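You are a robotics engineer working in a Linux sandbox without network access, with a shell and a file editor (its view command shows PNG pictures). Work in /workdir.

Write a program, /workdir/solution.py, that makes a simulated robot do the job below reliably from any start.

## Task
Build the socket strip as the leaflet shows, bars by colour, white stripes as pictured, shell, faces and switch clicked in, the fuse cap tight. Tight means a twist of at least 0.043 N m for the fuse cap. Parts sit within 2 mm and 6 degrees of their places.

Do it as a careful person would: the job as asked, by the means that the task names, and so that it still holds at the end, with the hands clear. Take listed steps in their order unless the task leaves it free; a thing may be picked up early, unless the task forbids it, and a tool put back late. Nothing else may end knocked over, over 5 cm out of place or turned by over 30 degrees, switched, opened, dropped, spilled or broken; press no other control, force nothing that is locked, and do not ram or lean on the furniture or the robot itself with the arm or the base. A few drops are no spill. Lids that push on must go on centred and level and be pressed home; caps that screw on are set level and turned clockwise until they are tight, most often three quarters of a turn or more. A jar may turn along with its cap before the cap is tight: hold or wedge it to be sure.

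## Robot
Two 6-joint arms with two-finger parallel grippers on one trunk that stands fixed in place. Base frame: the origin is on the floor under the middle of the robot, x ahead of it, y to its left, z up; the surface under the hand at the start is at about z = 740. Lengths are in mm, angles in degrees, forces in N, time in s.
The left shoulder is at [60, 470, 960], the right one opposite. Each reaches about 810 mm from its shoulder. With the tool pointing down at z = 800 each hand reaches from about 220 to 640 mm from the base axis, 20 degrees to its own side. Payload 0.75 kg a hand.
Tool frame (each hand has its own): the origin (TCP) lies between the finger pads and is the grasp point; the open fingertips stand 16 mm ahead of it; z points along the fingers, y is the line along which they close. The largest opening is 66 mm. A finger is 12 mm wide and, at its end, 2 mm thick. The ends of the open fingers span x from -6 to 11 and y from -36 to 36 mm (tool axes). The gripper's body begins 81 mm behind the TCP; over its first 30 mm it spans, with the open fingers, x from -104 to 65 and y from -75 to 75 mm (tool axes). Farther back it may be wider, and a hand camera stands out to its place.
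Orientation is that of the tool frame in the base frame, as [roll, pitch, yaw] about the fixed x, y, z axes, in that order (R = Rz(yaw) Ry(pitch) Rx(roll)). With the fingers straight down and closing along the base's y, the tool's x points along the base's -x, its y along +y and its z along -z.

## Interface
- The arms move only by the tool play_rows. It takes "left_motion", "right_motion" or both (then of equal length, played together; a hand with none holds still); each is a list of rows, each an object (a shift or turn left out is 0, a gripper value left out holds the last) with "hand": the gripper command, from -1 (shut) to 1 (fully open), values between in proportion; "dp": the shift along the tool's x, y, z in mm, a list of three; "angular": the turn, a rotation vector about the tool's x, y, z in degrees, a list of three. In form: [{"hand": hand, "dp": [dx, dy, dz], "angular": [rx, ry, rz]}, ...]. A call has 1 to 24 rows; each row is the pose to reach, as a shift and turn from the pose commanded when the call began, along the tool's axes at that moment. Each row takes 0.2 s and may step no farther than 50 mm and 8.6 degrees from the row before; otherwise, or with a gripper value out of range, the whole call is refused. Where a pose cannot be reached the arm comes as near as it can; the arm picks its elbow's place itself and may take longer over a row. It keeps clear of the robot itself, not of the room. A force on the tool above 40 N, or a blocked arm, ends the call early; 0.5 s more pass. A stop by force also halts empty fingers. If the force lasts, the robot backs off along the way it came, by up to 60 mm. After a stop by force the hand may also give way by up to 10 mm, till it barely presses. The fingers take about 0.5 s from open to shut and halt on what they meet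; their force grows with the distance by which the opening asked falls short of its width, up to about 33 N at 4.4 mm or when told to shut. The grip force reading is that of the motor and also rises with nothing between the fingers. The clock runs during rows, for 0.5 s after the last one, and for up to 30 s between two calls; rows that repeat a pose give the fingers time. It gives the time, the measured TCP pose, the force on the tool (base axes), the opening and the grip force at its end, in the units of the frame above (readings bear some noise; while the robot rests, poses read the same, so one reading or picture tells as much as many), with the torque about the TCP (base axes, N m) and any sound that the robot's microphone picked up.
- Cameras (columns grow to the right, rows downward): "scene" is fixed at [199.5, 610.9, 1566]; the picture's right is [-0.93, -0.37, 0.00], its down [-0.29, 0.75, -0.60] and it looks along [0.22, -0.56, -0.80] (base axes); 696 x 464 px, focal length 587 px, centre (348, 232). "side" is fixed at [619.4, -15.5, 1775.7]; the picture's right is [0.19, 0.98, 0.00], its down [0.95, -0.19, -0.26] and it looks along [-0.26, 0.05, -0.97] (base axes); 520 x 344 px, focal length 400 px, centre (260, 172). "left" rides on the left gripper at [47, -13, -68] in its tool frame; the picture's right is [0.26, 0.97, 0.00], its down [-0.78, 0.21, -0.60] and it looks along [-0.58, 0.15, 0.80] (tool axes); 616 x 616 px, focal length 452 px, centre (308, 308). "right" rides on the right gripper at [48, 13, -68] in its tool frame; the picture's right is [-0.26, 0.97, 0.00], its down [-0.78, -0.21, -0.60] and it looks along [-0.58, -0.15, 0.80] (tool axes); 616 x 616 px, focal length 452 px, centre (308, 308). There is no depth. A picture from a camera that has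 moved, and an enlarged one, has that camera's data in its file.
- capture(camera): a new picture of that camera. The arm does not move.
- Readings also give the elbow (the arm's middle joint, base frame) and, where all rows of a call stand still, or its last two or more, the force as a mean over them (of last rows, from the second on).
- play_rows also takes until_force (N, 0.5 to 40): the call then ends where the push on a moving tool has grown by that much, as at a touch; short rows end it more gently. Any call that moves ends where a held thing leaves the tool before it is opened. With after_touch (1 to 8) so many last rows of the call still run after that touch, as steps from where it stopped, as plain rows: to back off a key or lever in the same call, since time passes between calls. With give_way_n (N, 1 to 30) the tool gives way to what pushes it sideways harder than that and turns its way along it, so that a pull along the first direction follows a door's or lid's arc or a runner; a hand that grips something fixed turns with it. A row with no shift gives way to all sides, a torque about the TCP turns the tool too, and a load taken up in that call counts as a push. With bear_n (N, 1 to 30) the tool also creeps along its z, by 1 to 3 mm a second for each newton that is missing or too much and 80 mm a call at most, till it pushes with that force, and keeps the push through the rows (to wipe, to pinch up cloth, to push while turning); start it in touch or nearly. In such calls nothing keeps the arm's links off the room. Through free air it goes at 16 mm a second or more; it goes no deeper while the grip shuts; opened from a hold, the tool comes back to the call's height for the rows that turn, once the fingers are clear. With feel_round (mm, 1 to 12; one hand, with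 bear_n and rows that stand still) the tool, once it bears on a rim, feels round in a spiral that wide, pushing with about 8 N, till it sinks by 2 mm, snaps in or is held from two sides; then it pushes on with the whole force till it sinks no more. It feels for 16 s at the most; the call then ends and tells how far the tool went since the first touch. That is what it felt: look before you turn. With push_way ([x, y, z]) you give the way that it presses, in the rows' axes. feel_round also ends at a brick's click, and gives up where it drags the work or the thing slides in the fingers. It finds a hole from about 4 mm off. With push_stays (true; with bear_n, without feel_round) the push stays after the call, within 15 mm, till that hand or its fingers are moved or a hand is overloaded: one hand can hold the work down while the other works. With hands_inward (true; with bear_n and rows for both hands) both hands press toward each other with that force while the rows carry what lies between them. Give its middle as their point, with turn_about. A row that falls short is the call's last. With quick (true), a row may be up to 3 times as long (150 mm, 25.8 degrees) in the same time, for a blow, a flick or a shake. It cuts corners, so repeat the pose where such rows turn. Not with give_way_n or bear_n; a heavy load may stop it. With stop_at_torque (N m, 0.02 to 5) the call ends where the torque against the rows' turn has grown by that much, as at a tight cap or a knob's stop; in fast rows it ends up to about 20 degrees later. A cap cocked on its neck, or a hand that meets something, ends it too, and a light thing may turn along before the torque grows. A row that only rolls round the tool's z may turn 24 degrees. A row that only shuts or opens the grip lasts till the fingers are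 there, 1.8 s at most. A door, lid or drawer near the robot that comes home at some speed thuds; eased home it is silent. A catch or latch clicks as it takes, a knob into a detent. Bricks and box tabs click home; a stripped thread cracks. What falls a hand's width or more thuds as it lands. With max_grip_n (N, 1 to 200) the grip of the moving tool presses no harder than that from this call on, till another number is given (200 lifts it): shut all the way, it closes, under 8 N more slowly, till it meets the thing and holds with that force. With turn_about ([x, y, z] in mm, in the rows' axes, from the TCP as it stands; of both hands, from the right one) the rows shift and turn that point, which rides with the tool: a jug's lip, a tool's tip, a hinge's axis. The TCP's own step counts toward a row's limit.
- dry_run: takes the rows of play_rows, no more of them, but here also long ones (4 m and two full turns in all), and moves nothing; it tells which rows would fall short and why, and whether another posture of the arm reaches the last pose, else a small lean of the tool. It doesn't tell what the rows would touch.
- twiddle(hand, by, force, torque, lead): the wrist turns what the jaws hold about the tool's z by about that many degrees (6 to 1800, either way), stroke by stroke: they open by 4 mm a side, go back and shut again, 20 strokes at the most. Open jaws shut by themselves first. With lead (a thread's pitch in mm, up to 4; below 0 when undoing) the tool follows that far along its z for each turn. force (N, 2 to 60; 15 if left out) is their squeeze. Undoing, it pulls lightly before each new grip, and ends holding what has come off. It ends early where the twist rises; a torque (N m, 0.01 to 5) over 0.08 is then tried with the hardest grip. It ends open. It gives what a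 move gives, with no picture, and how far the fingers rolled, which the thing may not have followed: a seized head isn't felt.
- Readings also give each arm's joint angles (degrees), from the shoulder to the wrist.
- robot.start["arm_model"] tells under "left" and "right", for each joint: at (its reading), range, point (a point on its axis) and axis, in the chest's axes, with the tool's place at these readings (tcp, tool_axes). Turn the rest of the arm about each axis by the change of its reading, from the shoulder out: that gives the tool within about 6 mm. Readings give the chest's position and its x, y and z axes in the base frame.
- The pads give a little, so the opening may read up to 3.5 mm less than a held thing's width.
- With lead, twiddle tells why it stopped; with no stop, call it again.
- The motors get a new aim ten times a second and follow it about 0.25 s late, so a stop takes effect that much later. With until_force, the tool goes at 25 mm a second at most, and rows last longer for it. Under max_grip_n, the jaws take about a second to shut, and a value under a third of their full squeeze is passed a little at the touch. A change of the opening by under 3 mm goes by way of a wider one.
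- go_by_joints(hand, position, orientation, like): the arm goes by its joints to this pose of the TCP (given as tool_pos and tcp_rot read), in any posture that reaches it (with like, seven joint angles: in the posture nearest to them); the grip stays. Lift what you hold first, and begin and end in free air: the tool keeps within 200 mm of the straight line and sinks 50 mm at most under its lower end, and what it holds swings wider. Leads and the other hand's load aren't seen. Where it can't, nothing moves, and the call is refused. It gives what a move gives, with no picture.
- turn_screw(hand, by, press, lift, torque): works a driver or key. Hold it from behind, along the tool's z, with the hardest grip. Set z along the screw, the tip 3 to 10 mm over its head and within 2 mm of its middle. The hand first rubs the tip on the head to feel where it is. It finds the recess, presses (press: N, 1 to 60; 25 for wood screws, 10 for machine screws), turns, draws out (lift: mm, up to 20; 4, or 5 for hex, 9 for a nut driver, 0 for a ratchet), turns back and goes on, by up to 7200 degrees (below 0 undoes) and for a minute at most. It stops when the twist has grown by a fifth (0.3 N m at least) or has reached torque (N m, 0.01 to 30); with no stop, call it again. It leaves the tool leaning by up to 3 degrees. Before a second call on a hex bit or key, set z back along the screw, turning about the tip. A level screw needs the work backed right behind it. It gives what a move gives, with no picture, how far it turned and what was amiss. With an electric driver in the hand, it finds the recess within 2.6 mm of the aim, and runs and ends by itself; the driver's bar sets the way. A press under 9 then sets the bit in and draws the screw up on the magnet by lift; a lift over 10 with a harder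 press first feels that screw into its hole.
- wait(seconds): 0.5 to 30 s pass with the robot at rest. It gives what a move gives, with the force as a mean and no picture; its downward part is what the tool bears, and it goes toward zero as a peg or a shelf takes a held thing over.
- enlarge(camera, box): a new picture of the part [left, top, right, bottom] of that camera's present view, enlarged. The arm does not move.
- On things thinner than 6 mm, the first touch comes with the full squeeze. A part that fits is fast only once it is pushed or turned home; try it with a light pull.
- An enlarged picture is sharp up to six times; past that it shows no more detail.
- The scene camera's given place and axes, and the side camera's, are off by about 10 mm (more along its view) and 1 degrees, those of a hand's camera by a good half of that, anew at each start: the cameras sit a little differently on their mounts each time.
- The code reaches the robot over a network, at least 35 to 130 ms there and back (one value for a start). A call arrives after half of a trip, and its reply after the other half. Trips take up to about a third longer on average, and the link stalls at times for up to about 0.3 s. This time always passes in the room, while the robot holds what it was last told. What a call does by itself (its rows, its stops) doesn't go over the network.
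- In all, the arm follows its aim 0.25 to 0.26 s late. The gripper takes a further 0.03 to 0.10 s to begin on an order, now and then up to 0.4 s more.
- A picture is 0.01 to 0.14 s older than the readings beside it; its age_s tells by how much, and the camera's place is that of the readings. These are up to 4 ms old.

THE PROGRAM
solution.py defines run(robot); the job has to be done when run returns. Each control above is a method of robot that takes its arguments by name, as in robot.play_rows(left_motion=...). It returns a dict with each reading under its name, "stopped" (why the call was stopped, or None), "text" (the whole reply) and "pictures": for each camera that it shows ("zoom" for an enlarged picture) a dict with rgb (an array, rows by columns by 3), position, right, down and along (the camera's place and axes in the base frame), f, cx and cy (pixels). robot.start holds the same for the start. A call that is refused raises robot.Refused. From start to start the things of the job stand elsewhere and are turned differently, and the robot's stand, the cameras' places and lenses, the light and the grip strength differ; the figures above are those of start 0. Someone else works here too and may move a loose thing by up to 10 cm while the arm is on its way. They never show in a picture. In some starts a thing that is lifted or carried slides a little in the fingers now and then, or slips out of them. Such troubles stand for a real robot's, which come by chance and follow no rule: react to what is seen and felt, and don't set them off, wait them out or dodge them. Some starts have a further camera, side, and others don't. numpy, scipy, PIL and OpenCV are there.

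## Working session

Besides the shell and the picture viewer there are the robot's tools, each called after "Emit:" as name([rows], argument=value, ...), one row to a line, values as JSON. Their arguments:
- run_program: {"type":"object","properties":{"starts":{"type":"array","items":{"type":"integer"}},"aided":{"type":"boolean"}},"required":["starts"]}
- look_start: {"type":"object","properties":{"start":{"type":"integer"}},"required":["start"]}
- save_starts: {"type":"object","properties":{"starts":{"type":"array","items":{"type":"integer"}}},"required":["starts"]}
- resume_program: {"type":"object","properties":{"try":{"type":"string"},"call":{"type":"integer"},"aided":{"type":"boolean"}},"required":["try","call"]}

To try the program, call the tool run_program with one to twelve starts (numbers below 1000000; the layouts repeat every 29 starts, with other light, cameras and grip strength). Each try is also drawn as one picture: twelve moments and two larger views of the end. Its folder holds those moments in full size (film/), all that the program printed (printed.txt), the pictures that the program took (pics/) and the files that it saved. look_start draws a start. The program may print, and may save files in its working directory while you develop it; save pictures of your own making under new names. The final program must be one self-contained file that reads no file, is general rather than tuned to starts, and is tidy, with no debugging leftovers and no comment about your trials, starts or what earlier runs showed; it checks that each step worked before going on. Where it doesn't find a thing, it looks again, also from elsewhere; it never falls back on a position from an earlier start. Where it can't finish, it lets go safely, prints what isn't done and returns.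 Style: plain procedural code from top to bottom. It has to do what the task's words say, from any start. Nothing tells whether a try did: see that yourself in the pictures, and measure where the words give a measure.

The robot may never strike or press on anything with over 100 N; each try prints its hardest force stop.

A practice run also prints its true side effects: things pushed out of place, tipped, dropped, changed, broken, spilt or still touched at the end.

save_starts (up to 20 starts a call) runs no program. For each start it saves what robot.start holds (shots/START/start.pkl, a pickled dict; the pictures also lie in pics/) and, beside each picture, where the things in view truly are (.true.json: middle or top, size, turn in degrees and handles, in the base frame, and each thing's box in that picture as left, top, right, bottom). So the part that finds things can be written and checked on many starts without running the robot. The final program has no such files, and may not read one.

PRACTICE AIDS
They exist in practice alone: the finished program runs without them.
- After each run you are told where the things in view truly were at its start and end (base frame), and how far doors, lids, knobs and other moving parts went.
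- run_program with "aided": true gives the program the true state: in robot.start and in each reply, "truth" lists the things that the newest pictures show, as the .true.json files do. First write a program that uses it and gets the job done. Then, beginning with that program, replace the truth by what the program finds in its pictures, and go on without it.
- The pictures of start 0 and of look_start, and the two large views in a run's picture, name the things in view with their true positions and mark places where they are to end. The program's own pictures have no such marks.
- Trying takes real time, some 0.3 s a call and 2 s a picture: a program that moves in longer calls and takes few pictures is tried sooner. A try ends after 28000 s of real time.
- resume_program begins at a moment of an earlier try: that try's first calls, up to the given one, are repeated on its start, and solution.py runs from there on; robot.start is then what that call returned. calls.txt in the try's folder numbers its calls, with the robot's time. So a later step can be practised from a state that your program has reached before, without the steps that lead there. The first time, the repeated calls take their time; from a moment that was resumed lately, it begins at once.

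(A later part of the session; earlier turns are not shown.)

```bash
cd /workdir && cat src/80_handling.py
```

```text
# ---------------------------------------------------------------------------- handling


CLICKING = ("upper", "face", "switch")
LEAST_AT_SEAT = {"bar": 0.5, "shutter": 0.48, "inlet": 0.35, "holder": 0.33}
TIGHT = 0.043  # N m


def middle_of(name):
    return apply(THING[name]["pose"], MODEL[THING[name]["kind"]]["mid"])


def radius_of(name):
    model = MODEL[THING[name]["kind"]]
    return norm(model["high"] - model["low"]) / 2


def screens_for(name):
    """The things that may hide a part of this one."""
    held = [arm["held"] for arm in ARM.values()]
    return [(thing["kind"], thing["pose"]) for other, thing in THING.items()
            if other != name and thing["pose"] is not None
            and (other in held or norm(middle_of(other) - middle_of(name)) < radius_of(other) + radius_of(name) + 30)]


def set_pose(name, T):
    """Sets a thing's pose. What is seated in the lower shell goes with it."""
    THING[name]["pose"] = T
    for hand in HANDS:
        if ARM[hand]["held"] == name:
            ARM[hand]["grip"] = inv(tool(hand)) @ T
    for thing in THING.values():
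        if thing.get("seat") is not None:
            thing["pose"] = THING["lower"]["pose"] @ thing["seat"]


def refit(name, views, prior, least, guesses=()):
    """Fits a known thing anew, from where it is thought to be. Gives the score, or 0 if it was not seen."""
    thing = THING[name]
    T, score, firmness = best_fit(views, MODEL[thing["kind"]], [thing["pose"], *guesses], prior,
                                  screens=screens_for(name), expected=thing["pose"])
    note(name, views[0], T, score, firmness)
    if score <= least:
        return 0
    set_pose(name, T)
    return score


def sees_strip(view):
    """Brings the strip's pose up to date. If it is not where it was, it is searched for."""
    if refit("lower", [view], belief([2, 2, 0.3], [0.2, 0.2, 0.5]), 0.38):
        return True
    find_flat("lower")
    return False


def holds(hand):
    arm = ARM[hand]
    return bool(arm["held"]) and abs(arm["width"] - arm["held_width"]) < min(3, arm["held_width"] / 2)


def close_view(hand, name):
    return snap(hand, middle_of(name), max(radius_of(name) + 10, 45))


def fit_in_hand(hand, view, grip, doubt, usual, changes):
    """Fits the held part, which can only shift along the pads and turn about the closing axis.

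    If it shows less clearly than usual, these changes (sideways, up, turn) are tried as well.
    """
    T, model = view["tool"], MODEL[THING[ARM[hand]["held"]]["kind"]]
    level = unit(np.cross(T[:3, 1], Z))
    axes = np.c_[level, T[:3, 1], np.cross(level, T[:3, 1])]
    prior = belief([doubt[0], 0.4, doubt[1]], [0.7, 3, 0.7], axes)
    U, score, _ = fit([view], model, T @ grip, prior, WIDE[:5])
    if score < 0.75 * usual:
        steps = [np.r_[axes @ [side, 0, up * np.sign(axes[2, 2])], turn * T[:3, 1]] for side, up, turn in changes]
        guesses = [nudged(T @ grip, step, apply(T, 13 * Z)) for step in steps]
        other, value, _ = best_fit([view], model, guesses, prior, stages=WIDE[:5])
        if value > 1.2 * score + 0.03:
            U, score = other, value
    return inv(T) @ U, score


def look_in_hand(hand):
    """Makes sure that the part is still held, and finds how far it has slid or turned."""
    arm = ARM[hand]
    name, grip = arm["held"], arm["grip"]
    if not holds(hand):
        raise Trouble("the %s slipped from the fingers" % name)
    if not arm["watched"]:
        return
    view, hull = close_view(hand, name), hull_of(THING[name]["kind"])
    changes = [(0, up, turn) for up in (2, 0, -3, -6) for turn in range(-18, 19, 6)]
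    now, score = fit_in_hand(hand, view, grip, (0.3, 2), arm["clearness"], changes)
    change = norm(apply(now, hull) - apply(grip, hull), axis=1).max()
    say("   in hand", round(arm["clearness"], 2), round(score, 2), "change", change.round(1), (now @ inv(grip) @ [0, 0, 13, 1])[:3] - 13 * Z, turn_of(now @ inv(grip)))
    note(name, view, view["tool"] @ now, score, np.eye(6))
    if score < 0.4 * arm["clearness"]:
        raise Trouble("the %s does not sit in the fingers as it should" % name)
    if change > 1:
        arm["grip"] = now
        THING[name]["pose"] = tool(hand) @ now


def rise(hand, height, grip=None):
    return follow(hand, straight(hand, tool(hand), moved(tool(hand), height * Z), 5), grip)


def sight_part(hand, name):
    """Fits the part under the hand anew, and tells how clearly it shows."""
    view, T = close_view(hand, name), THING[name]["pose"]
    prior = belief([3, 3, 0.4 + slant(hand, view["tool"]) / 30], [1, 1, 4])
    if any(arm["held"] == name for arm in ARM.values()):
        prior = belief(6, 4)
    least = 0.38 if name in ("lower", "upper") else 0.2
    score = refit(name, [view], prior, least, [moved(T, 4 * way) for way in (X, -X, Y, -Y)])
    if not score:
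        raise Trouble("the %s is not where it was" % name)
    return score


def above(name, index):
    return moved(THING[name]["pose"] @ grasps_of(THING[name]["kind"])["pose"][index], 38 * Z)


def take_hold(name, hand, index):
    """Grips the part that lies under the hand."""
    arm, thing = ARM[hand], THING[name]
    grasp, width, opening, release, cost = (grasps_of(thing["kind"])[key][index]
                                            for key in ("pose", "width", "opening", "release", "cost"))
    opening = widest_opening(name, thing["pose"] @ grasp, width, opening)
    for _ in range(5):
        clearness = sight_part(hand, name)
        goal = thing["pose"] @ grasp
        depth = apply(thing["pose"], hull_of(thing["kind"]))[:, 2].max() - apply(goal, 16 * Z)[2]
        settle(hand, moved(goal, (depth + 7) * Z), 1.5, opening)
        if sink(hand, goal) and error_at(hand, goal)[2] > 1.3:
            follow(hand, straight(hand, tool(hand), moved(goal, -1.2 * Z), 2.5))
        error = error_at(hand, goal) @ goal[:3, :3]
        say("   at grasp", error, round(opening - width))
        if abs(error[0]) < 2.5 and abs(error[1]) < 3 and -1.3 < error[2] < 3:
            break
        rise(hand, max(depth + 10, 38) - error_at(hand, goal)[2])
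    else:
        raise Trouble("the fingers do not get round the %s" % name)
    set_grip(hand, 0)
    say("   closed", arm["width"], width, error_at(hand, goal))
    miss = error_at(hand, goal) @ goal[:3, :3] * [1, 0, 1]
    arm.update(held=name, grasp=index, grip=moved(inv(grasp), -miss), release=release, origin=thing["pose"],
               watched=cost < ASKEW, held_width=width - 1 if cost < ASKEW else min(arm["width"], width))
    if not holds(hand):
        arm["release"] = max(opening, arm["width"] + 4)
        let_go(hand)
        raise Trouble("the fingers did not close on the %s" % name)
    if arm["watched"]:
        view, doubt = close_view(hand, name), 0.2 + slant(hand, goal) / 30
        changes = [(side, up * doubt, 0) for side in (-6, -3, 0, 3, 6) for up in (-2, 0, 2)]
        arm["grip"], arm["clearness"] = fit_in_hand(hand, view, arm["grip"], (2, doubt), clearness, changes)
        note(name, view, view["tool"] @ arm["grip"], arm["clearness"], np.eye(6))


def pick(name, hand, index):
    bring(hand, above(name, index))
    take_hold(name, hand, index)
    if not rise(hand, 30) or not holds(hand):
        raise Trouble("the %s slipped from the fingers" % name)


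def hand_over(name, plan):
    giver, taker = plan["hand"], plan["taker"]
    pick(name, giver, plan["grasp"])
    travel(giver, plan["shown"])
    travel(taker, above(name, plan["second"]), 66)
    take_hold(name, taker, plan["second"])
    ARM[giver]["held"] = None
    set_grip(giver, 40)
    follow(giver, straight(giver, tool(giver), tool(giver) @ pose(-70 * Z), 10))
    ARM[taker]["origin"] = ARM[giver]["origin"]


def let_go(hand):
    relax(hand)
    ARM[hand]["held"] = None
    set_grip(hand, ARM[hand]["release"])
    rise(hand, 35)
    set_grip(hand, 66)


def dive(hand, place, height):
    """Lifts the held part a little and lowers it to this height over the place.

    A bar dips one end into its groove, slides to the groove's end and is laid down from there.
    """
    poses = [moved(place, (height + 9) * Z), moved(place, height * Z)]
    if THING[ARM[hand]["held"]]["kind"] == "bar":
        lean = pose(-75 * X, about(1, -3)) @ pose(75 * X)
        poses = [place @ pose([x, 0, z]) @ lean for x, z in ((2.5, 11), (2.5, 2), (-1.5, 1.5))]
        poses.append(place @ pose([-0.7, 0, -2]))
    poses = [T @ inv(ARM[hand]["grip"]) for T in poses]
    path = straight(hand, tool(hand), poses[0], 10)
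    path.append(path[-1])
    for start, end in zip(poses, poses[1:]):
        path += straight(hand, start, end, 2)
    follow(hand, path)


def lower_in(hand, place, entry, tries=8):
    """Lowers the held part into its seat with light touches. Tells whether it went in.

    Where it catches, it is lifted and tried at the likeliest place that has not yet failed.
    """
    grip, kind = ARM[hand]["grip"], THING[ARM[hand]["held"]]["kind"]
    goal, point = place @ inv(grip), apply(grip, np.array([FUSE_X, 0, 10]) * (kind == "upper"))
    offsets = np.dstack([*np.mgrid[-3:3.1:0.2, -3:3.1:0.2], np.zeros((31, 31))])
    odds = np.exp(-0.5 * np.sum((offsets @ goal[:3, :2] / [1.0, 0.7]) ** 2, 2))
    home = {"upper": 5, "fuse": 5, "switch": 3.5, "cap": 3.5, "face": 3, "shutter": 1}.get(kind, 2.2)
    follow(hand, straight(hand, tool(hand), moved(goal, (entry + 30) * Z), 15))
    settle(hand, moved(goal, (entry + 3) * Z), 1.0, point=point)
    drift, level = np.zeros(3), entry
    for _ in range(tries):
        target = offsets.reshape(-1, 3)[ndimage.gaussian_filter(odds, 3).argmax()]
        dive(hand, moved(place, target - drift), level - 4.5)
        error = error_at(hand, goal, point)
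        say("   peck", target @ place[:3, :3], error @ place[:3, :3], force(hand))
        while home < error[2] < level - 2.5 and kind != "bar":
            level = error[2]
            follow(hand, straight(hand, tool(hand), moved(goal, target - drift + max(level - 5, -3) * Z), 2))
            error = error_at(hand, goal, point)
            say("      on", error @ place[:3, :3], force(hand))
        if not holds(hand):
            raise Trouble("the %s slipped from the fingers" % ARM[hand]["held"])
        if error[2] <= home or (kind in CLICKING and STATE["clicks"] > 0):
            return True
        level = min(error[2] + 1, entry)
        odds *= 1 - 0.6 * np.exp(-np.sum((offsets - error)[..., :2] ** 2, 2) / 0.8)
        drift += 0.3 * (error - target) * [1, 1, 0]
    return False


def click_home(hand):
    """Presses the held part down, harder and harder, and tells whether its catch was heard.

    In between it is turned to and fro a little, so that an end that rests on the rim drops in.
    """
    for newtons in (8, 14, 20):
        if STATE["clicks"] < 1:
            press(hand, 16 * Z, newtons)
            say("   press", newtons, tool(hand)[:3, 3], force(hand))
        if STATE["clicks"] < 1 and newtons < 20:
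            middle, T = ARM[hand]["aim"], tool(hand)
            turns = 1.8 * np.sin(np.radians(np.arange(20, 361, 20)))
            swung = joints_for(hand, pose(T[:3, 3], about(2, turns) @ T[:3, :3])) - ARM[hand]["q"]
            play(hand, middle + swung)
            say("   swung", tool(hand)[:3, 3], force(hand))
    return STATE["clicks"] > 0


def twist(hand, readings):
    """The torque against the wrist's clockwise turn, as the mean of some readings."""
    replies = [rest() for _ in range(readings)]
    return -np.mean([read_pose(reply, hand)[:3, 2] @ reply[hand + "_wrist_torque"] for reply in replies])


def screw_down(hand, place):
    """Turns the cap stroke by stroke until the twist has risen. Tells whether it did.

    The grip is so light that the fingers slip on the tight cap and spare its thread.
    """
    clockwise, idle = -SIDE[hand] * np.eye(6)[5], []
    ARM[hand]["held"] = None
    q = joints_for(hand, downward(place[:3, 3] + 22 * Z))
    q[5] = -120 * clockwise[5]
    goal = true_pose(hand, q)
    for stroke in range(8):
        relax(hand)
        set_grip(hand, 27)
        follow(hand, [joints_for(hand, moved(goal, 3 * Z))])
        settle(hand, goal, 1.0)
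        set_grip(hand, 0, max_grip_n=20)
        if abs(ARM[hand]["width"] - ARM[hand]["held_width"]) > 3:
            return False
        follow(hand, straight(hand, tool(hand), moved(goal, -(2.5 + stroke / 4) * Z), 2))
        for _ in range(6):
            play(hand, ARM[hand]["aim"] + np.arange(8, 41, 8)[:, None] * clockwise)
            now = twist(hand, 2)
            say("   twist", stroke, round(1000 * now), error_at(hand, goal), force(hand), ARM[hand]["width"])
            if len(idle) > 3 and now > np.median(idle) + 0.035:
                extra = twist(hand, 10) - np.median(idle)
                say("   extra", round(1000 * extra))
                if extra > TIGHT + 0.015:
                    return True
            idle.append(now)
    return False


def stand_off(hand, seat, entry):
    """A pose near the seat from which the strip shows best past the fingers and the part."""
    arm, strip = ARM[hand], THING["lower"]
    kind, place = THING[arm["held"]]["kind"], strip["pose"] @ seat
    view, options = snap_blank(hand), []
    for shift in [0 * X] + [far * about(2, a)[:, 0] for a in range(0, 360, 30) for far in (50, 100)]:
        T = moved(place @ inv(arm["grip"]), shift + (entry + 50) * Z)
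        if within_range(joints_for(hand, T), 2) and body_gap(T) > 12:
            view["camera"] = T @ mount(hand)
            P, _, normal, W = edges_in_view(view, MODEL[strip["kind"]], strip["pose"], [(kind, T @ arm["grip"])])
            J = pixel_slopes(view, P, normal, place[:3, 3])[:, [0, 1, 5]] / [1, 1, radius_of(arm["held"]) / 57]
            doubt = np.sqrt(np.trace(inv(J.T @ (J * W[:, None]) + 0.01 * np.eye(3))))
            options.append((doubt + norm(shift) / 4000 + 0.3 / np.sqrt(W.sum() + 1), T))
    if not options:
        raise OutOfReach("the seat of the %s is out of reach" % arm["held"])
    return min(options, key=lambda option: option[0])[1]


def set_down(hand, place):
    """Puts the held thing on the table; a bar or the fuse goes back into its stand."""
    arm = ARM[hand]
    name = arm["held"]
    bring(hand, moved(place @ inv(arm["grip"]), 45 * Z))
    look_in_hand(hand)
    goal = place @ inv(arm["grip"])
    if THING[name]["kind"] in ("bar", "fuse") and place[2, 2] > 0.9:
        lower_in(hand, place, 7 if name in SLEEVES else 11)
    else:
        settle(hand, moved(goal, 6 * Z), 2)
        sink(hand, moved(goal, -1.5 * Z))
    set_pose(name, place)
    let_go(hand)


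def carry(name, plan):
    """Moves a thing to another place on the board, and looks how it has come to lie."""
    say("carry", name, plan["hand"], round(plan["cost"], 1), plan["place"][:3, 3], yaw_of(plan["place"]).round(), "tilt", angle_between(plan["place"][2, :3], Z).round())
    pick(name, plan["hand"], plan["grasp"])
    set_down(plan["hand"], plan["place"])
    if name == "lower":
        sees_strip(snap(plan["hand"]))
    elif plan["place"][2, 2] < 0.999 or not ARM[plan["hand"]]["watched"]:
        find_again(name)


def insert(hand, seat, entry):
    """Puts the held part into its seat, clicks it in if it has a catch, and lets go."""
    arm = ARM[hand]
    name = arm["held"]
    for _ in range(5):
        bring(hand, stand_off(hand, seat, entry))
        look_in_hand(hand)
        if not sees_strip(snap(hand)):
            continue
        place = THING["lower"]["pose"] @ seat
        if not within_range(joints_for(hand, place @ inv(arm["grip"])), 1):
            break
        if lower_in(hand, place, entry) and (THING[name]["kind"] not in CLICKING or click_home(hand)):
            THING[name]["pose"] = place
            tight = name != "cap" or screw_down(hand, place)
            let_go(hand)
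            if not tight:
                raise Trouble("the cap is not tight")
            return
        rise(hand, entry + 15)
    raise Trouble("the %s does not go in" % name)


def seat_views(name, seat, count):
    """Close views of a seat from several sides, each tied to the strip as it shows in it."""
    strip, views = THING["lower"], []
    for _ in range(count + 2):
        point = apply(strip["pose"] @ seat, MODEL[THING[name]["kind"]]["mid"])
        across = strip["pose"][:3, 1] * (-1) ** len(views)
        view = look_at(point, radius_of(name) + 45, Z + 0.5 * across, unlike=views, distance=210)
        if sees_strip(view):
            view["over strip"] = inv(strip["pose"]) @ view["camera"]
            views.append(view)
        if len(views) == count:
            break
    return [dict(view, camera=strip["pose"] @ view["over strip"]) for view in views]


def find_at_seat(name, seat):
    """Looks for the part in or over its seat. Gives the height of its highest corner over its place."""
    thing, views = THING[name], seat_views(name, seat, 2)
    kind, place = thing["kind"], THING["lower"]["pose"] @ seat
    thing["pose"], hull, found = place, hull_of(kind), []
    tips = np.degrees(3 / np.ptp(hull, axis=0)[1::-1].clip(15))
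    steps = [(0, 0, z, 0, 0, 0) for z in (0, 3, 6, 9)]
    steps += [np.r_[0, 0, 1.5, tips * way, 0] for way in ((1, 0), (-1, 0), (0, 1), (0, -1))]
    for step in steps:
        guess = place @ nudged(np.eye(4), np.array(step), np.zeros(3))
        T, score, _ = fit(views, MODEL[kind], guess, belief(1.5, 3), NARROW, screens_for(name))
        match = np.mean([colour_match(view, kind, paint_of(name), T) for view in views])
        found.append((score + match - 0.02 * bool(found), T))
    value, T = max(found, key=lambda pair: pair[0])
    gap = (apply(T, hull) - apply(place, hull))[:, 2].max()
    for view in views:
        note(name, view, T, value, np.eye(6))
    say("   gap", np.round([100 * v for v, _ in found]), gap.round(1))
    if value < LEAST_AT_SEAT.get(kind, 0.28):
        return np.inf
    thing["pose"] = T
    return gap


def looks_seated(name, seat):
    """A doubtful first look is followed by two more."""
    gap = find_at_seat(name, seat)
    return gap < 1.1 or np.median([gap, find_at_seat(name, seat), find_at_seat(name, seat)]) < 1.7


def free_hands():
    """Puts back what a hand still holds, and lifts the hands clear."""
    rest()
    for hand in HANDS:
        arm = ARM[hand]
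        for _ in range(3):
            if holds(hand):
                with suppress(Trouble):
                    set_down(hand, spare_place(hand))
                arm["watched"] = False
        if tool(hand)[2, 3] < BOARD_Z + 90:
            arm["release"] = arm["width"] + 4
            let_go(hand)
        arm["held"] = None


def fasten_in_place(name, seat):
    """Clicks in or tightens a part that lies in its seat, without lifting it."""
    fields = heights([name])
    plan = cheapest(best_of(pick_costs(hand, name, fields) + seat_costs(hand, THING[name]["kind"], seat[None], fields),
                            hand, [seat]) for hand in HANDS)
    if np.isinf(plan["cost"]):
        return False
    hand = plan["hand"]
    bring(hand, above(name, plan["grasp"]))
    take_hold(name, hand, plan["grasp"])
    fast = screw_down(hand, THING["lower"]["pose"] @ seat) if name == "cap" else click_home(hand)
    let_go(hand)
    return fast or (name != "cap" and find_at_seat(name, seat) < 1.0)


def press_on(spot):
    """Presses this spot of the strip down with shut fingers."""
    strip = THING["lower"]["pose"]
    plan = fingertip_plan([apply(strip, spot + 5 * Z)], heights())
    if np.isinf(plan["cost"]):
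        return
    hand = plan["hand"]
    bring(hand, moved(plan["place"], 50 * Z))
    if sees_strip(snap(hand)):
        goal = THING["lower"]["pose"] @ inv(strip) @ plan["place"]
        settle(hand, goal, 1.5, 0)
        sink(hand, moved(goal, -6 * Z))
        press(hand, 16 * Z, 14)
        relax(hand)
        rise(hand, 50)


def shove_free(name):
    """Pushes a hemmed-in part to where it has more room. Tells whether there was a way to do so."""
    plan = shoving_plan(name)
    if np.isinf(plan["cost"]):
        return False
    hand, goal = plan["hand"], plan["place"]
    say("shove", name, hand, plan["cost"], plan["way"], goal[:3, 3])
    bring(hand, moved(goal, 55 * Z))
    settle(hand, moved(goal, 25 * Z), 1.5, 0)
    if sink(hand, goal):
        learn(hand, goal)
        follow(hand, straight(hand, goal, moved(goal, plan["way"]), 3))
        set_pose(name, moved(THING[name]["pose"], plan["way"]))
    rise(hand, 55)
    find_again(name)
    return True


def close_catches():
    """If a catch was heard to open, presses the shell, the faces and the switch until it closes."""
    spots = [np.array([-34, 0, 40])] + [apply(thing["seat"], MODEL[thing["kind"]]["high"] * Z) for thing in THING.values()
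                                        if thing["kind"] in CLICKING and thing.get("seat") is not None]
    for spot in spots * 2:
        if STATE["clicks"] < 0 and THING["lower"]["kind"] == "strip":
            say("press on", spot)
            with suppress(Trouble):
                press_on(spot)
    STATE["clicks"] = 0


def recover(name, seat):
    """Frees the hands and finds the part anew. Gives its seat if it has got home after all."""
    free_hands()
    STATE["mishaps"] += 1
    kind, strip = THING[name]["kind"], THING["lower"]["pose"]
    seat = min(alike_seats(kind, seat), key=lambda T: norm(turn_of(strip @ T @ inv(THING[name]["pose"]))))
    if norm((apply(strip @ seat, MODEL[kind]["mid"]) - middle_of(name))[:2]) < 15:
        gap = find_at_seat(name, seat)
        if kind in (*CLICKING, "cap") and gap < 5:
            return seat if fasten_in_place(name, seat) else None
        if np.isfinite(gap):
            return seat if gap < 1.1 or (gap < 2.5 and looks_seated(name, seat)) else None
    find_again(name)
```

```bash
cd /workdir && cat src/90_job.py && cat strip.py && cat build.sh && cat lg.sh && cat d.py && cat plan.py
```

```text
# ---------------------------------------------------------------------------- the job

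# For each part its seat in the lower shell, and how far above that it meets the seat's mouth.
INNER_STEPS = {
    **{colour + " bar": (flat(45, y, 3), 7) for colour, y in GROOVES_Y.items()},
    "inlet": (flat(-119, 0, 3), 19),
    "holder": (flat(FUSE_X, 0, 3), 7),
    "upper": (flat(0, 0, 17), 20.7),
}
OUTER_STEPS = {
    **{"shutter %d" % i: (flat(x, 0, 30.3), 2.7) for i, x in enumerate(SOCKETS_X, 1)},
    **{"face %d" % i: (flat(x, 0, 34), 6) for i, x in enumerate(SOCKETS_X, 1)},
    "fuse": (flat(FUSE_X, 0, 26), 22),
    "switch": (flat(SWITCH_X, 0, 28), 12),
    "cap": (flat(FUSE_X, 0, 48), 10),
}
COVERED = {"upper": (*SLEEVES, "inlet", "holder"), "cap": ("fuse",),
           **{"face %d" % i: ("shutter %d" % i,) for i in (1, 2, 3)}}


def mark_seated(name, seat):
    """From now on the part goes with the strip. The upper shell hides all but the holder."""
    THING[name].update(seat=seat, mishaps=STATE["mishaps"])
    STATE["clicks"] -= THING[name]["kind"] in CLICKING
    set_pose("lower", THING["lower"]["pose"])
    if name == "upper":
        THING["lower"]["kind"] = "strip"
        for hidden in set(INNER_STEPS) - {"holder"}:
            del THING[hidden]


def discourage(name, plan):
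    """Makes the grasp of this plan, and those like it, less welcome."""
    turns = grasps_of(THING[name]["kind"])["pose"][:, :3, :3]
    alike = np.sum(turns * turns[plan["grasp"]], (1, 2)) > 2.7
    failed = THING[name].setdefault("failed", {})
    failed[plan["hand"]] = failed.get(plan["hand"], 0) + alike


def place_strip(steps, gain=3, must=False):
    """Moves the strip if it must go, or these steps become that much easier. Tells whether it did."""
    for _ in range(4):
        plan = strip_plan(steps, must)
        say("strip plan", plan["cost"])
        if plan["cost"] > -gain:
            return False
        try:
            carry("lower", plan)
            return True
        except Trouble as trouble:
            print("Trying again:", trouble)
            STATE["mishaps"] += 1
            free_hands()
            find_flat("lower")
    return False


def plan_for(name, seat):
    """The next move of a part, and whether that takes it to its seat."""
    kind, plan = THING[name]["kind"], direct_plan(name, seat)
    say(name, "direct", plan["hand"], round(plan["cost"], 1), "t", STATE["reply"]["time_s"])
    if kind == "bar" and np.isinf(plan["cost"]) and not in_rack(name):
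        plan = handover_plan(name, seat)
        say("handover", plan["hand"], plan["cost"])
        return (plan, True) if np.isfinite(plan["cost"]) else (fetching_plan(name), False)
    if kind not in ("bar", "upper") and plan["cost"] > (40 if kind == "fuse" else 4):
        staging = stage_plan(name, seat)
        if staging["cost"] + 2 < plan["cost"]:
            return staging, False
    return plan, True


def advance(name, seat, entry):
    """Puts a part in, or makes the next move toward that. Gives its seat once it is home."""
    plan, final = plan_for(name, seat)
    if np.isinf(plan["cost"]):
        if place_strip({name: (seat, entry)}, 0, strip_in_the_way(name)) or shove_free(name):
            return None
        raise Trouble("no grip takes the %s to its seat" % name)
    try:
        if not final:
            return carry(name, plan)
        hand_over(name, plan) if "taker" in plan else pick(name, plan["hand"], plan["grasp"])
        insert(plan.get("taker", plan["hand"]), plan["place"], entry)
        if THING[name]["kind"] in (*CLICKING, "cap") or looks_seated(name, plan["place"]):
            return plan["place"]
        raise Trouble("the %s is not home" % name)
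    except Trouble:
        discourage(name, plan)
        raise


def put_in(name, seat, entry):
    """Takes a part to its seat, by way of other places if need be. After a mishap it is found anew."""
    lost = False
    for _ in range(20):
        try:
            home = recover(name, seat) if lost else advance(name, seat, entry)
            if home is not None:
                return mark_seated(name, home)
            lost = False
        except Trouble as trouble:
            print("Trying again:", trouble)
            if THING[name]["pose"] is None:
                raise
            lost = True
    raise Trouble("the %s could not be put in" % name)


def check_under(cover, steps):
    """Looks again at what this part will hide, if there was a mishap since that went in."""
    for name in COVERED.get(cover, ()):
        thing = THING[name]
        if thing["mishaps"] < STATE["mishaps"] and not looks_seated(name, thing["seat"]):
            print("Trying again: the %s has left its seat" % name)
            seat, thing["seat"] = thing["seat"], None
            home = recover(name, seat)
            put_in(name, *steps[name]) if home is None else mark_seated(name, home)


def run(robot):
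    begin(robot)
    open_steps = [*INNER_STEPS, *OUTER_STEPS]
    try:
        survey()
        checkpoint("survey")
        for steps in (INNER_STEPS, OUTER_STEPS):
            place_strip(steps)
            close_catches()
            for name, (seat, entry) in steps.items():
                check_under(name, steps)
                put_in(name, seat, entry)
                close_catches()
                open_steps.remove(name)
                checkpoint(name)
    except (Trouble, robot.Refused) as trouble:
        print("Stopped:", trouble)
    with suppress(Trouble, robot.Refused):
        free_hands()
        for hand in HANDS:
            park(hand)
    print("Not done: " + ", ".join(open_steps) if open_steps else "The socket strip is built.")
import ast,re,sys
src=open('/workdir/main.py').read(); lines=src.split('\n'); drop=set()
tree=ast.parse(src)
def dbg(n): return isinstance(n,ast.Expr) and isinstance(n.value,ast.Call) and getattr(n.value.func,'id','') in('say','note','checkpoint')
for n in ast.walk(tree):
    if dbg(n) or (isinstance(n,(ast.For,ast.If)) and all(map(dbg,n.body)) and not n.orelse): drop|=set(range(n.lineno-1,n.end_lineno))
out='\n'.join(l for i,l in enumerate(lines) if i not in drop)
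out=re.sub(r'\n{4,}','\n\n\n',out).rstrip()+'\n'
ast.parse(out); open(sys.argv[1] if len(sys.argv)>1 else '/workdir/solution.py','w').write(out); print(len(out.split('\n')),'lines')
#!/bin/sh
cd /workdir; cat src/*.py > main.py
#!/bin/sh
# short digest of logs
for d in "$@"; do echo "== $d"; grep -E "Trying again|Stopped|^carry|Not done|is built|Error|calibrated|\* " runs/$d/log.txt | grep -v -E "heard: snap$|meet the robot|gripper" | cut -c1-${W:-150} | uniq | head -${N:-30}; done
from main import *
import main, pickle, glob, json, time
from m import mont
from PIL import Image
np.set_printoptions(precision=2,suppress=True,linewidth=170)
def load(run):
    d=pickle.load(open(glob.glob(f'runs/{run}/out.pkl')[0],'rb'))
    for h in HANDS: ARM[h]=dict(errors=np.zeros(15),given_mount=d['mount'][h],way=np.zeros(6),trail=np.zeros((2,6)),held=None,width=66)
    THING.clear()
    for v in d['V']: v['rgb']=cv2.imdecode(v.pop('jpg'),1); update_view(v)
    return d
def draw(view,model,T,im=None,col=(255,0,255),screens=()):
    im=view['rgb'].copy() if im is None else im
    for u in edges_in_view(view,MODEL[model] if isinstance(model,str) else model,T,screens)[1]: cv2.circle(im,(int(u[0]*8),int(u[1]*8)),5,col,-1,cv2.LINE_AA,3)
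    return im
def show(ims,nc,name='a',scale=1):
    M=mont(ims,nc)
    if scale!=1: M=cv2.resize(M,None,fx=scale,fy=scale,interpolation=cv2.INTER_AREA)
    Image.fromarray(M).save(f'v/{name}.png')
def truth(s):
    th={}
    for f in glob.glob(f'shots/{s%29}/pics/*.true.json'):
        for t in json.load(open(f))['things']: th[(t['name'],tuple(t['centre']))]=t
    return list(th.values())
def setup(run):
    d=load(run)
    for h in HANDS: ARM[h]['errors']=d['errors'][h]
    for v in d['V']: update_view(v)
    STATE['board']=d['L']['board']
    for k in('lower','upper'): THING[k]=dict(kind=k,pose=d['L'][k])
    d['S']=[v for v in d['V'] if v['name']=='survey']; balance_white(d['S'])
    tl=[t for t in d['truth'] if t['name']=='lower shell'][0]; d['W']=d['L']['lower']@inv(flat(*tl['centre'][:2],751,tl['yaw']))
    return d
RUNS=['011_start6','011_start19']+[f'012_start{s}' for s in(1,4,5,7,8,9,10,12,13,16,20,27)]
def state(run,tag):
    a,t,s=pickle.load(open(f'runs/{run}/state_{tag}.pkl','rb')); ARM.update(a); THING.clear(); THING.update(t); STATE.update(s)
def pic(run,name,hand,width=None):
    j=json.load(open(f'runs/{run}/pics/{name}.json')); j['rgb']=cv2.imread(f'runs/{run}/pics/{name}.png')[...,::-1].copy()
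    if width is not None: ARM[hand]['width']=width
    return make_view(hand,j)
def rect(view,T,x0,x1,y0,y1,z,s=16):
    """view rectified onto plane z of frame T, with mm ticks"""
    xs,ys=np.arange(x0,x1,1/s),np.arange(y0,y1,1/s); P=np.dstack([*np.meshgrid(xs,ys),np.full((len(ys),len(xs)),z)])
    im=cv2.remap(view['rgb'],project(view,apply(T,P)).astype(np.float32),None,cv2.INTER_CUBIC); im=np.uint8(255*(im/max(np.percentile(im,99),1)).clip(0,1)**.8)
    for x in range(int(np.ceil(x0)),int(x1)):
        u=int((x-x0)*s); cv2.line(im,(u,0),(u,14 if x%5==0 else 6),(255,255,0),1)
        if x%5==0: cv2.putText(im,str(x),(u-12,28),0,.4,(255,255,0),1)
    for y in range(int(np.ceil(y0)),int(y1)):
        u=int((y-y0)*s); cv2.line(im,(0,u),(14 if y%5==0 else 6,u),(255,255,0),1)
        if y%5==0: cv2.putText(im,str(y),(16,u+4),0,.4,(255,255,0),1)
    return im
def replay(run,n=12):
    "offline begin() + survey views from saved pictures"
    import os
    STATE.update(sightings=[]); THING.clear()
    for hand in HANDS:
        j=json.load(open(f'runs/{run}/pics/000_{hand}.json'))
        ARM[hand]=dict(errors=np.zeros(15),bias=np.zeros(6),held=None,width=66,lens=dict(f=j['f'],cx=j['cx'],cy=j['cy'],size=616))
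        ARM[hand]['j']=j
    return sorted(glob.glob(f'runs/{run}/pics/*.json'))
from x import *
import a,d,time,sys
def sim(s,verbose=True):
    a.setup(s); STATE['reply']={'time_s':0}; STATE['mishaps']=0; STATE['clicks']=0; out=[]; t=time.time()
    for k in('shutter','face'):
        THING[k+' 3']=THING.pop(k+' 0')
    for n,th in THING.items():
        if th.get('tilt',0)>3 and th['kind'] in('face','shutter','inlet','holder','cap','switch'):
            T=th['pose']; b=(T[:2,3]-STATE['board'][:2,3])@STATE['board'][:2,:2]; k=np.argmax(abs(b)-[319,164]); outw=STATE['board'][:3,k]*np.sign(b[k])
            T=nudged(T,np.r_[0,0,0,np.cross(Z,outw)*th['tilt']],middle_of(n)); hull=apply(T,hull_of(th['kind']))
            on=(abs(apply(inv(STATE['board']),hull)[:,:2])<[319,164]).all(1); th['pose']=moved(T,-Z*(hull[:,2]-np.where(on,751,740)).min())
    def carry(name,plan): set_pose(name,plan['place']); out.append(f"<{name[:3]} {plan['hand'][0]} {plan['cost']:.0f} t{angle_between(plan['place'][2,:3],Z):.0f}>"); tip(name)
    def tip(name):
        T=THING[name]['pose']
        if name!='lower' and angle_between(T[2,:3],Z)<50: THING[name]['pose']=flat(*T[:2,3],751,yaw_of(T))
    cur=[0]
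    def pick(name,hand,j): cur[0]=name,hand,j
    def insert(hand,seat,entry):
        name,_,j=cur[0]; g=grasps_of(THING[name]['kind'])['pose'][j]; out.append(f"{name[:2]}{hand[0].upper()}{last[0]:.0f}"); STATE['clicks']=1; THING[name]['tight']=True
    last=[0]; dp=main.__dict__.setdefault('_dp',main.direct_plan)
    def direct(name,seat): p=dp(name,seat); last[0]=p['cost']; return p
    main.carry,main.pick,main.insert,main.direct_plan,main.looks_seated,main.say=carry,pick,insert,direct,lambda *a:True,lambda *a:None
    for steps in(INNER_STEPS,OUTER_STEPS):
        main.place_strip(steps)
        for name,(seat,entry) in steps.items():
            try: main.put_in(name,seat,entry)
            except Trouble as e: out.append('FAIL:'+name); main.mark_seated(name,seat)
    builtins.print(s,' '.join(o for o in out if o[-1] not in '012' or o[-2].isdigit() or o[0]=='F'),round(time.time()-t),flush=True)
if __name__=='__main__':
    for s in map(int,sys.argv[1:]): sim(s)
```

```bash
cd /workdir && cat src/30_arms.py
```

```text
# ---------------------------------------------------------------------------- arms

UPPER_ARM = np.array([59.55, 0, 300])
FOREARM, WRIST_TO_TCP = 300.0, 199.7
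JOINT_LOW = np.array([-100, -60, 24, -120, 14, -168])
JOINT_HIGH = np.array([100, 69.5, 160, 120, 119, 168])
TRUNK_FRONT, TRUNK_TOP = 170.0, 885.0
COMPLIANCE = np.array([0.6, 0.3, 0.26, 0.9, 0.9, 0.9])  # degrees per N m


def shoulder(hand):
    return np.array([60.0, 470 * SIDE[hand], 960])


def pose_at(hand, q):
    """The tool's pose at these six joint angles."""
    s = -SIDE[hand]
    R = about(2, s * q[..., 0]) @ about(1, q[..., 1])
    p = shoulder(hand) + R @ UPPER_ARM
    R = R @ about(1, q[..., 2])
    p = p + R[..., 2] * FOREARM
    R = R @ about(2, s * q[..., 3]) @ about(1, q[..., 4])
    return pose(p + R[..., 2] * WRIST_TO_TCP, R @ about(2, s * q[..., 5]))


def joints_at(hand, T):
    """The inverse of pose_at. Beyond its reach the arm is stretched toward the pose."""
    wrist = T[..., :3, 3] - T[..., :3, 2] * WRIST_TO_TCP - shoulder(hand)
    upper, crook = norm(UPPER_ARM), np.arctan2(UPPER_ARM[0], UPPER_ARM[2])
    waist = np.degrees(np.arctan2(wrist[..., 1], wrist[..., 0]))
    cosine = (np.sum(wrist**2, -1) - upper**2 - FOREARM**2) / (2 * upper * FOREARM)
    bend = np.arccos(np.clip(cosine, -1, 1))
    lean = np.arctan2(norm(wrist[..., :2], axis=-1), wrist[..., 2])
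    lean = lean - np.arctan2(FOREARM * np.sin(bend), upper + FOREARM * np.cos(bend))
    M = np.swapaxes(about(2, waist) @ about(1, np.degrees(lean + bend)), -1, -2) @ T[..., :3, :3]
    s = -SIDE[hand]
    return np.degrees(np.stack([
        s * np.radians(waist), lean - crook, bend + crook, s * np.arctan2(M[..., 1, 2], M[..., 0, 2]),
        np.arccos(np.clip(M[..., 2, 2], -1, 1)), s * np.arctan2(M[..., 2, 1], -M[..., 2, 0])], -1))


def true_pose(hand, q, errors=None):
    """Where the tool truly is at these readings. Errors: joint offsets, shift, camera mount."""
    errors = ARM[hand]["errors"] if errors is None else errors
    return moved(pose_at(hand, q + errors[..., :6]), errors[..., 6:9])


def mount(hand, errors=None):
    """The camera's pose in the tool frame."""
    errors = ARM[hand]["errors"] if errors is None else errors
    return ARM[hand]["given_mount"] @ pose(errors[..., 9:12], rotation(errors[..., 12:15]))


def joints_for(hand, T):
    errors = ARM[hand]["errors"]
    return joints_at(hand, moved(T, -errors[6:9])) - errors[:6]


def within_range(q, margin=0):
    margin = margin * np.array([1, 0.25, 1, 1, 1, 1])
    return ((q > JOINT_LOW + margin) & (q < JOINT_HIGH - margin)).all(-1)


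def tool(hand):
    return true_pose(hand, ARM[hand]["q"])


def read_pose(reply, hand):
    R = Rotation.from_euler("xyz", reply[hand + "_tcp_rot"], degrees=True).as_matrix()
    return pose(reply[hand + "_tool_pos"], R)


def take_in(reply, active=None):
    """Keeps a reply's readings, and counts the catches heard to close less those heard to open.

    After a stop the moving arm is aimed at where it stands.
    """
    STATE["reply"], text = reply, reply.get("text", "")
    STATE["clicks"] += text.count("snap") + text.count("click") - text.count("pop")
    for hand in HANDS:
        arm = ARM[hand]
        arm["q"] = joints_at(hand, read_pose(reply, hand))
        arm["width"] = reply[hand + "_gripper_width"]
        if hand == active and reply["stopped"]:
            arm["aim"] = arm["q"].copy()
        elif hand == active and "out of reach" in text:
            arm["aim"] = arm["q"] - trailing(arm["q"], np.zeros(6))
        if arm["held"]:
            THING[arm["held"]]["pose"] = tool(hand) @ arm["grip"]
    if active and ARM[active]["held"] and "left the tool" in (reply["stopped"] or ""):
        name, ARM[active]["held"] = ARM[active]["held"], None
        raise Trouble("the %s slipped from the fingers" % name)
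    return reply


def trailing(q, way):
    """How far joints that move this way (-1 to 1) stay off their aim, by weight and friction."""
    upper, fore, roll, pitch = np.radians([q[1] + 11, q[1] + q[2], q[3], q[4]])
    hand = np.sin(fore) * np.cos(pitch) + np.cos(fore) * np.sin(pitch) * np.cos(roll)
    load = np.array([1, np.sin(upper), np.sin(fore), hand])
    sag = [0, load @ [0.26, 0.95, 0.55, 0.14], load @ [0.04, 0, 0.46, 0.08],
           -0.4 * np.sin(fore) * np.sin(roll) * np.sin(pitch),
           0.38 * (np.sin(fore) * np.cos(roll) * np.cos(pitch) + np.cos(fore) * np.sin(pitch)), 0]
    friction = [0.24, load @ [0.31, 0.47, 0.11, 0.08], 0.45, 0.15, 0.15, 0.22]
    return np.array(sag) - way * np.array(friction)


def play(hand, aims, grip=None, **options):
    """Plays one row for each of these joint aims."""
    arm = ARM[hand]
    back = inv(pose_at(hand, arm["aim"]))
    rows = []
    for aim in aims:
        step = back @ pose_at(hand, aim)
        rows.append({"dp": step[:3, 3].tolist(), "angular": turn_of(step).tolist()})
        if grip is not None:
            rows[-1]["hand"] = float(np.clip(grip / 33 - 1, -1, 1))
    reply = STATE["robot"].play_rows(**{hand + "_motion": rows}, **options)
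    arm["aim"] = np.array(aims[-1])
    return take_in(reply, hand)


def aims_along(hand, path):
    """The joint aims that make the joints pass through these readings despite their friction."""
    aims, last, way = [], ARM[hand]["q"], np.zeros(6)
    for q in path:
        moving = np.abs(q - last) > 0.05
        way = np.where(moving, np.sign(q - last), way)
        last = np.where(moving, q, last)
        aims.append(q - trailing(q, way) - ARM[hand]["bias"])
    return aims


def follow(hand, path, grip=None, **options):
    """Moves through these joint readings, one row each. Tells whether it was not stopped."""
    aims = [ARM[hand]["aim"]]
    for aim in aims_along(hand, path):
        step = inv(pose_at(hand, aims[-1])) @ pose_at(hand, aim)
        count = int(max(norm(step[:3, 3]) / 46, norm(turn_of(step)) / 8.2)) + 1
        aims += list(np.linspace(aims[-1], aim, count + 1)[1:])
    for first in range(1, len(aims), 20):
        reply = play(hand, aims[first:first + 20], grip, **options)
        if reply["stopped"] or "robot's body" in reply["text"]:
            return False
    return True


def straight(hand, start, end, pace):
    """Joint readings along a straight line of the tool, in steps of at most pace."""
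    turn = turn_of(end @ inv(start))
    shift = end[:3, 3] - start[:3, 3]
    count = int(max(norm(shift) / pace, norm(turn) / min(7, pace))) + 1
    u = np.arange(1, count + 1)[:, None] / count
    return list(joints_for(hand, pose(start[:3, 3] + u * shift, rotation(u * turn) @ start[:3, :3])))


def rest(seconds=0.5):
    return take_in(STATE["robot"].wait(seconds=seconds))


def error_at(hand, goal, point=16 * Z):
    """How far this point of the tool is from where it would be at the goal."""
    return apply(tool(hand), point) - apply(goal, point)


def descend(hand, goal, rise, grip=None, **options):
    """Comes down slowly to the pose from straight above it, and learns from what it misses."""
    top = moved(goal, rise * Z)
    path = straight(hand, tool(hand), top, 10)
    return follow(hand, path + path[-1:] + straight(hand, top, goal, 2.5), grip, **options)


def learn(hand, goal, gain=0.6):
    ARM[hand]["bias"] = ARM[hand]["bias"] + gain * np.clip(ARM[hand]["q"] - joints_for(hand, goal), -1, 1)


def settle(hand, goal, tolerance, grip=None, point=16 * Z):
    """Brings the point of the tool to its goal in free air."""
    for _ in range(6):
        if not descend(hand, goal, 8, grip):
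            raise Trouble("the %s arm was stopped on its way down" % hand)
        learn(hand, goal)
        if norm(error_at(hand, goal, point) * [1, 1, 0.5]) < tolerance:
            return


def sink(hand, goal):
    """Lowers the tool in short stages, so that it cannot press hard. Tells whether nothing held it up."""
    while True:
        height = error_at(hand, goal)[2]
        stage = moved(goal, max(height - 8, 0) * Z)
        if not follow(hand, straight(hand, tool(hand), stage, 2.5)) or error_at(hand, stage)[2] > 4:
            return False
        if height <= 8:
            return True


def relax(hand):
    """Aims the arm just below where it stands, so that it hardly presses and does not pull."""
    follow(hand, [joints_for(hand, moved(tool(hand), -0.8 * Z))] * 2)


def press(hand, point, newtons):
    """Presses straight down at this point of the tool."""
    q = ARM[hand]["q"]
    lever = (apply(pose_at(hand, q + np.eye(6)), point) - apply(pose_at(hand, q), point))[:, 2]
    push = -newtons * np.degrees(lever) / 1000 * COMPLIANCE
    aims = np.linspace(ARM[hand]["aim"], aims_along(hand, [q + push])[0], 6)
    play(hand, [*aims[1:], aims[-1]])


def set_grip(hand, width, **options):
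    return play(hand, [ARM[hand]["aim"]] * 2, width, **options)


def hand_hull():
    """Points on the shut hand in the tool frame, and how each shifts with the opening."""
    points = []
    for back in (0, 3, 6, 10, 14, 19, 25, 32, 40, 50, 70):
        rear, front, inner, outer = finger_section(0, back)
        points += [(x, side * y, 16 - back, side / 2) for x in np.linspace(rear, front, 4)
                   for y in (inner, outer) for side in (-1, 1)]
    for xs, ys, zs in (((-28, 30), np.linspace(-76, 76, 7), (-80, -112)),
                       ((40, 66), (-27, 0, 27), (-62, -92)),
                       ((-105, -75, -45), (-26, 0, 26), (-98, -140)),
                       ((-32, 32), (-36, 36), (-150, -200, -235))):
        points += [(x, y, z, 0) for x in xs for y in ys for z in zs]
    return np.array(points)[:, :3], np.array(points)[:, 3:] * Y


HAND_POINTS, HAND_SPREAD = hand_hull()


def hand_points(width):
    return HAND_POINTS + np.asarray(width)[..., None, None] * HAND_SPREAD


def body_gap(poses):
    """How far the hand stays from the robot's trunk at these poses."""
    points = apply(poses, HAND_POINTS[~HAND_SPREAD.any(1)])
    return np.maximum(points[..., 0] - TRUNK_FRONT, points[..., 2] - TRUNK_TOP).min(-1)


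def hull_of(kind):
    """Points on the outer edges of a part."""
    model = MODEL[kind]
    points = model["P"][model["convex"]]
    return points[:: max(1, len(points) // 150)]


def carried_points(hand):
    points = hand_points(ARM[hand]["width"])
    held = ARM[hand]["held"]
    if held:
        points = np.r_[points, apply(ARM[hand]["grip"], hull_of(THING[held]["kind"]))]
    return points


def raised(hand, T, points, level):
    """The pose above T with all points above the level, drawn in to stay within reach."""
    T = moved(T, Z * max(0, level - apply(T, points)[:, 2].min()))
    while body_gap(T) < 10:
        T = moved(T, 5 * Z)
    inward = unit((shoulder(hand) - T[:3, 3] + T[:3, 2] * WRIST_TO_TCP) * [1, 1, 0])
    while joints_for(hand, T)[2] < JOINT_LOW[2]:
        T = moved(T, 3 * inward)
    return T


def travel(hand, goal, grip=None, level=BOARD_Z + 80):
    """Goes to the pose over the top of everything on the table."""
    points = carried_points(hand)
    start = tool(hand)
    ARM[hand]["bias"] = np.zeros(6)
    first, last = raised(hand, start, points, level), raised(hand, goal, points, level)
    a, b = joints_for(hand, first), joints_for(hand, last)
    way = pose_at(hand, np.linspace(a, b, 21))
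    step = inv(way[:-1]) @ way[1:]
    count = int(20 * max(norm(step[:, :3, 3], axis=1).max() / 40, norm(turn_of(step), axis=1).max() / 7.5))
    path = straight(hand, start, first, 25) if norm(first - start) > 1 else []
    path += [joints_for(hand, raised(hand, true_pose(hand, q), points, level))
             for q in np.linspace(a, b, count + 2)[1:]]
    if norm(last - goal) > 1:
        path += straight(hand, last, goal, 15)
    if not follow(hand, path + path[-1:], grip):
        raise Trouble("the %s arm was stopped on its way" % hand)
    miss = ARM[hand]["q"] - path[-1]
    ARM[hand]["aim"] += miss - np.clip(miss, -0.4, 0.4)


def park(hand):
    goal = downward([330, 420 * SIDE[hand], 960], -15 * SIDE[hand])
    if norm(tool(hand)[:3, 3] - goal[:3, 3]) > 40:
        travel(hand, goal)


def bring(hand, goal):
    """Travels with one arm, the other being out of its way. Empty fingers open."""
    park(HANDS[1 - HANDS.index(hand)])
    STATE["active"] = hand
    travel(hand, goal, None if ARM[hand]["held"] else 66)
```

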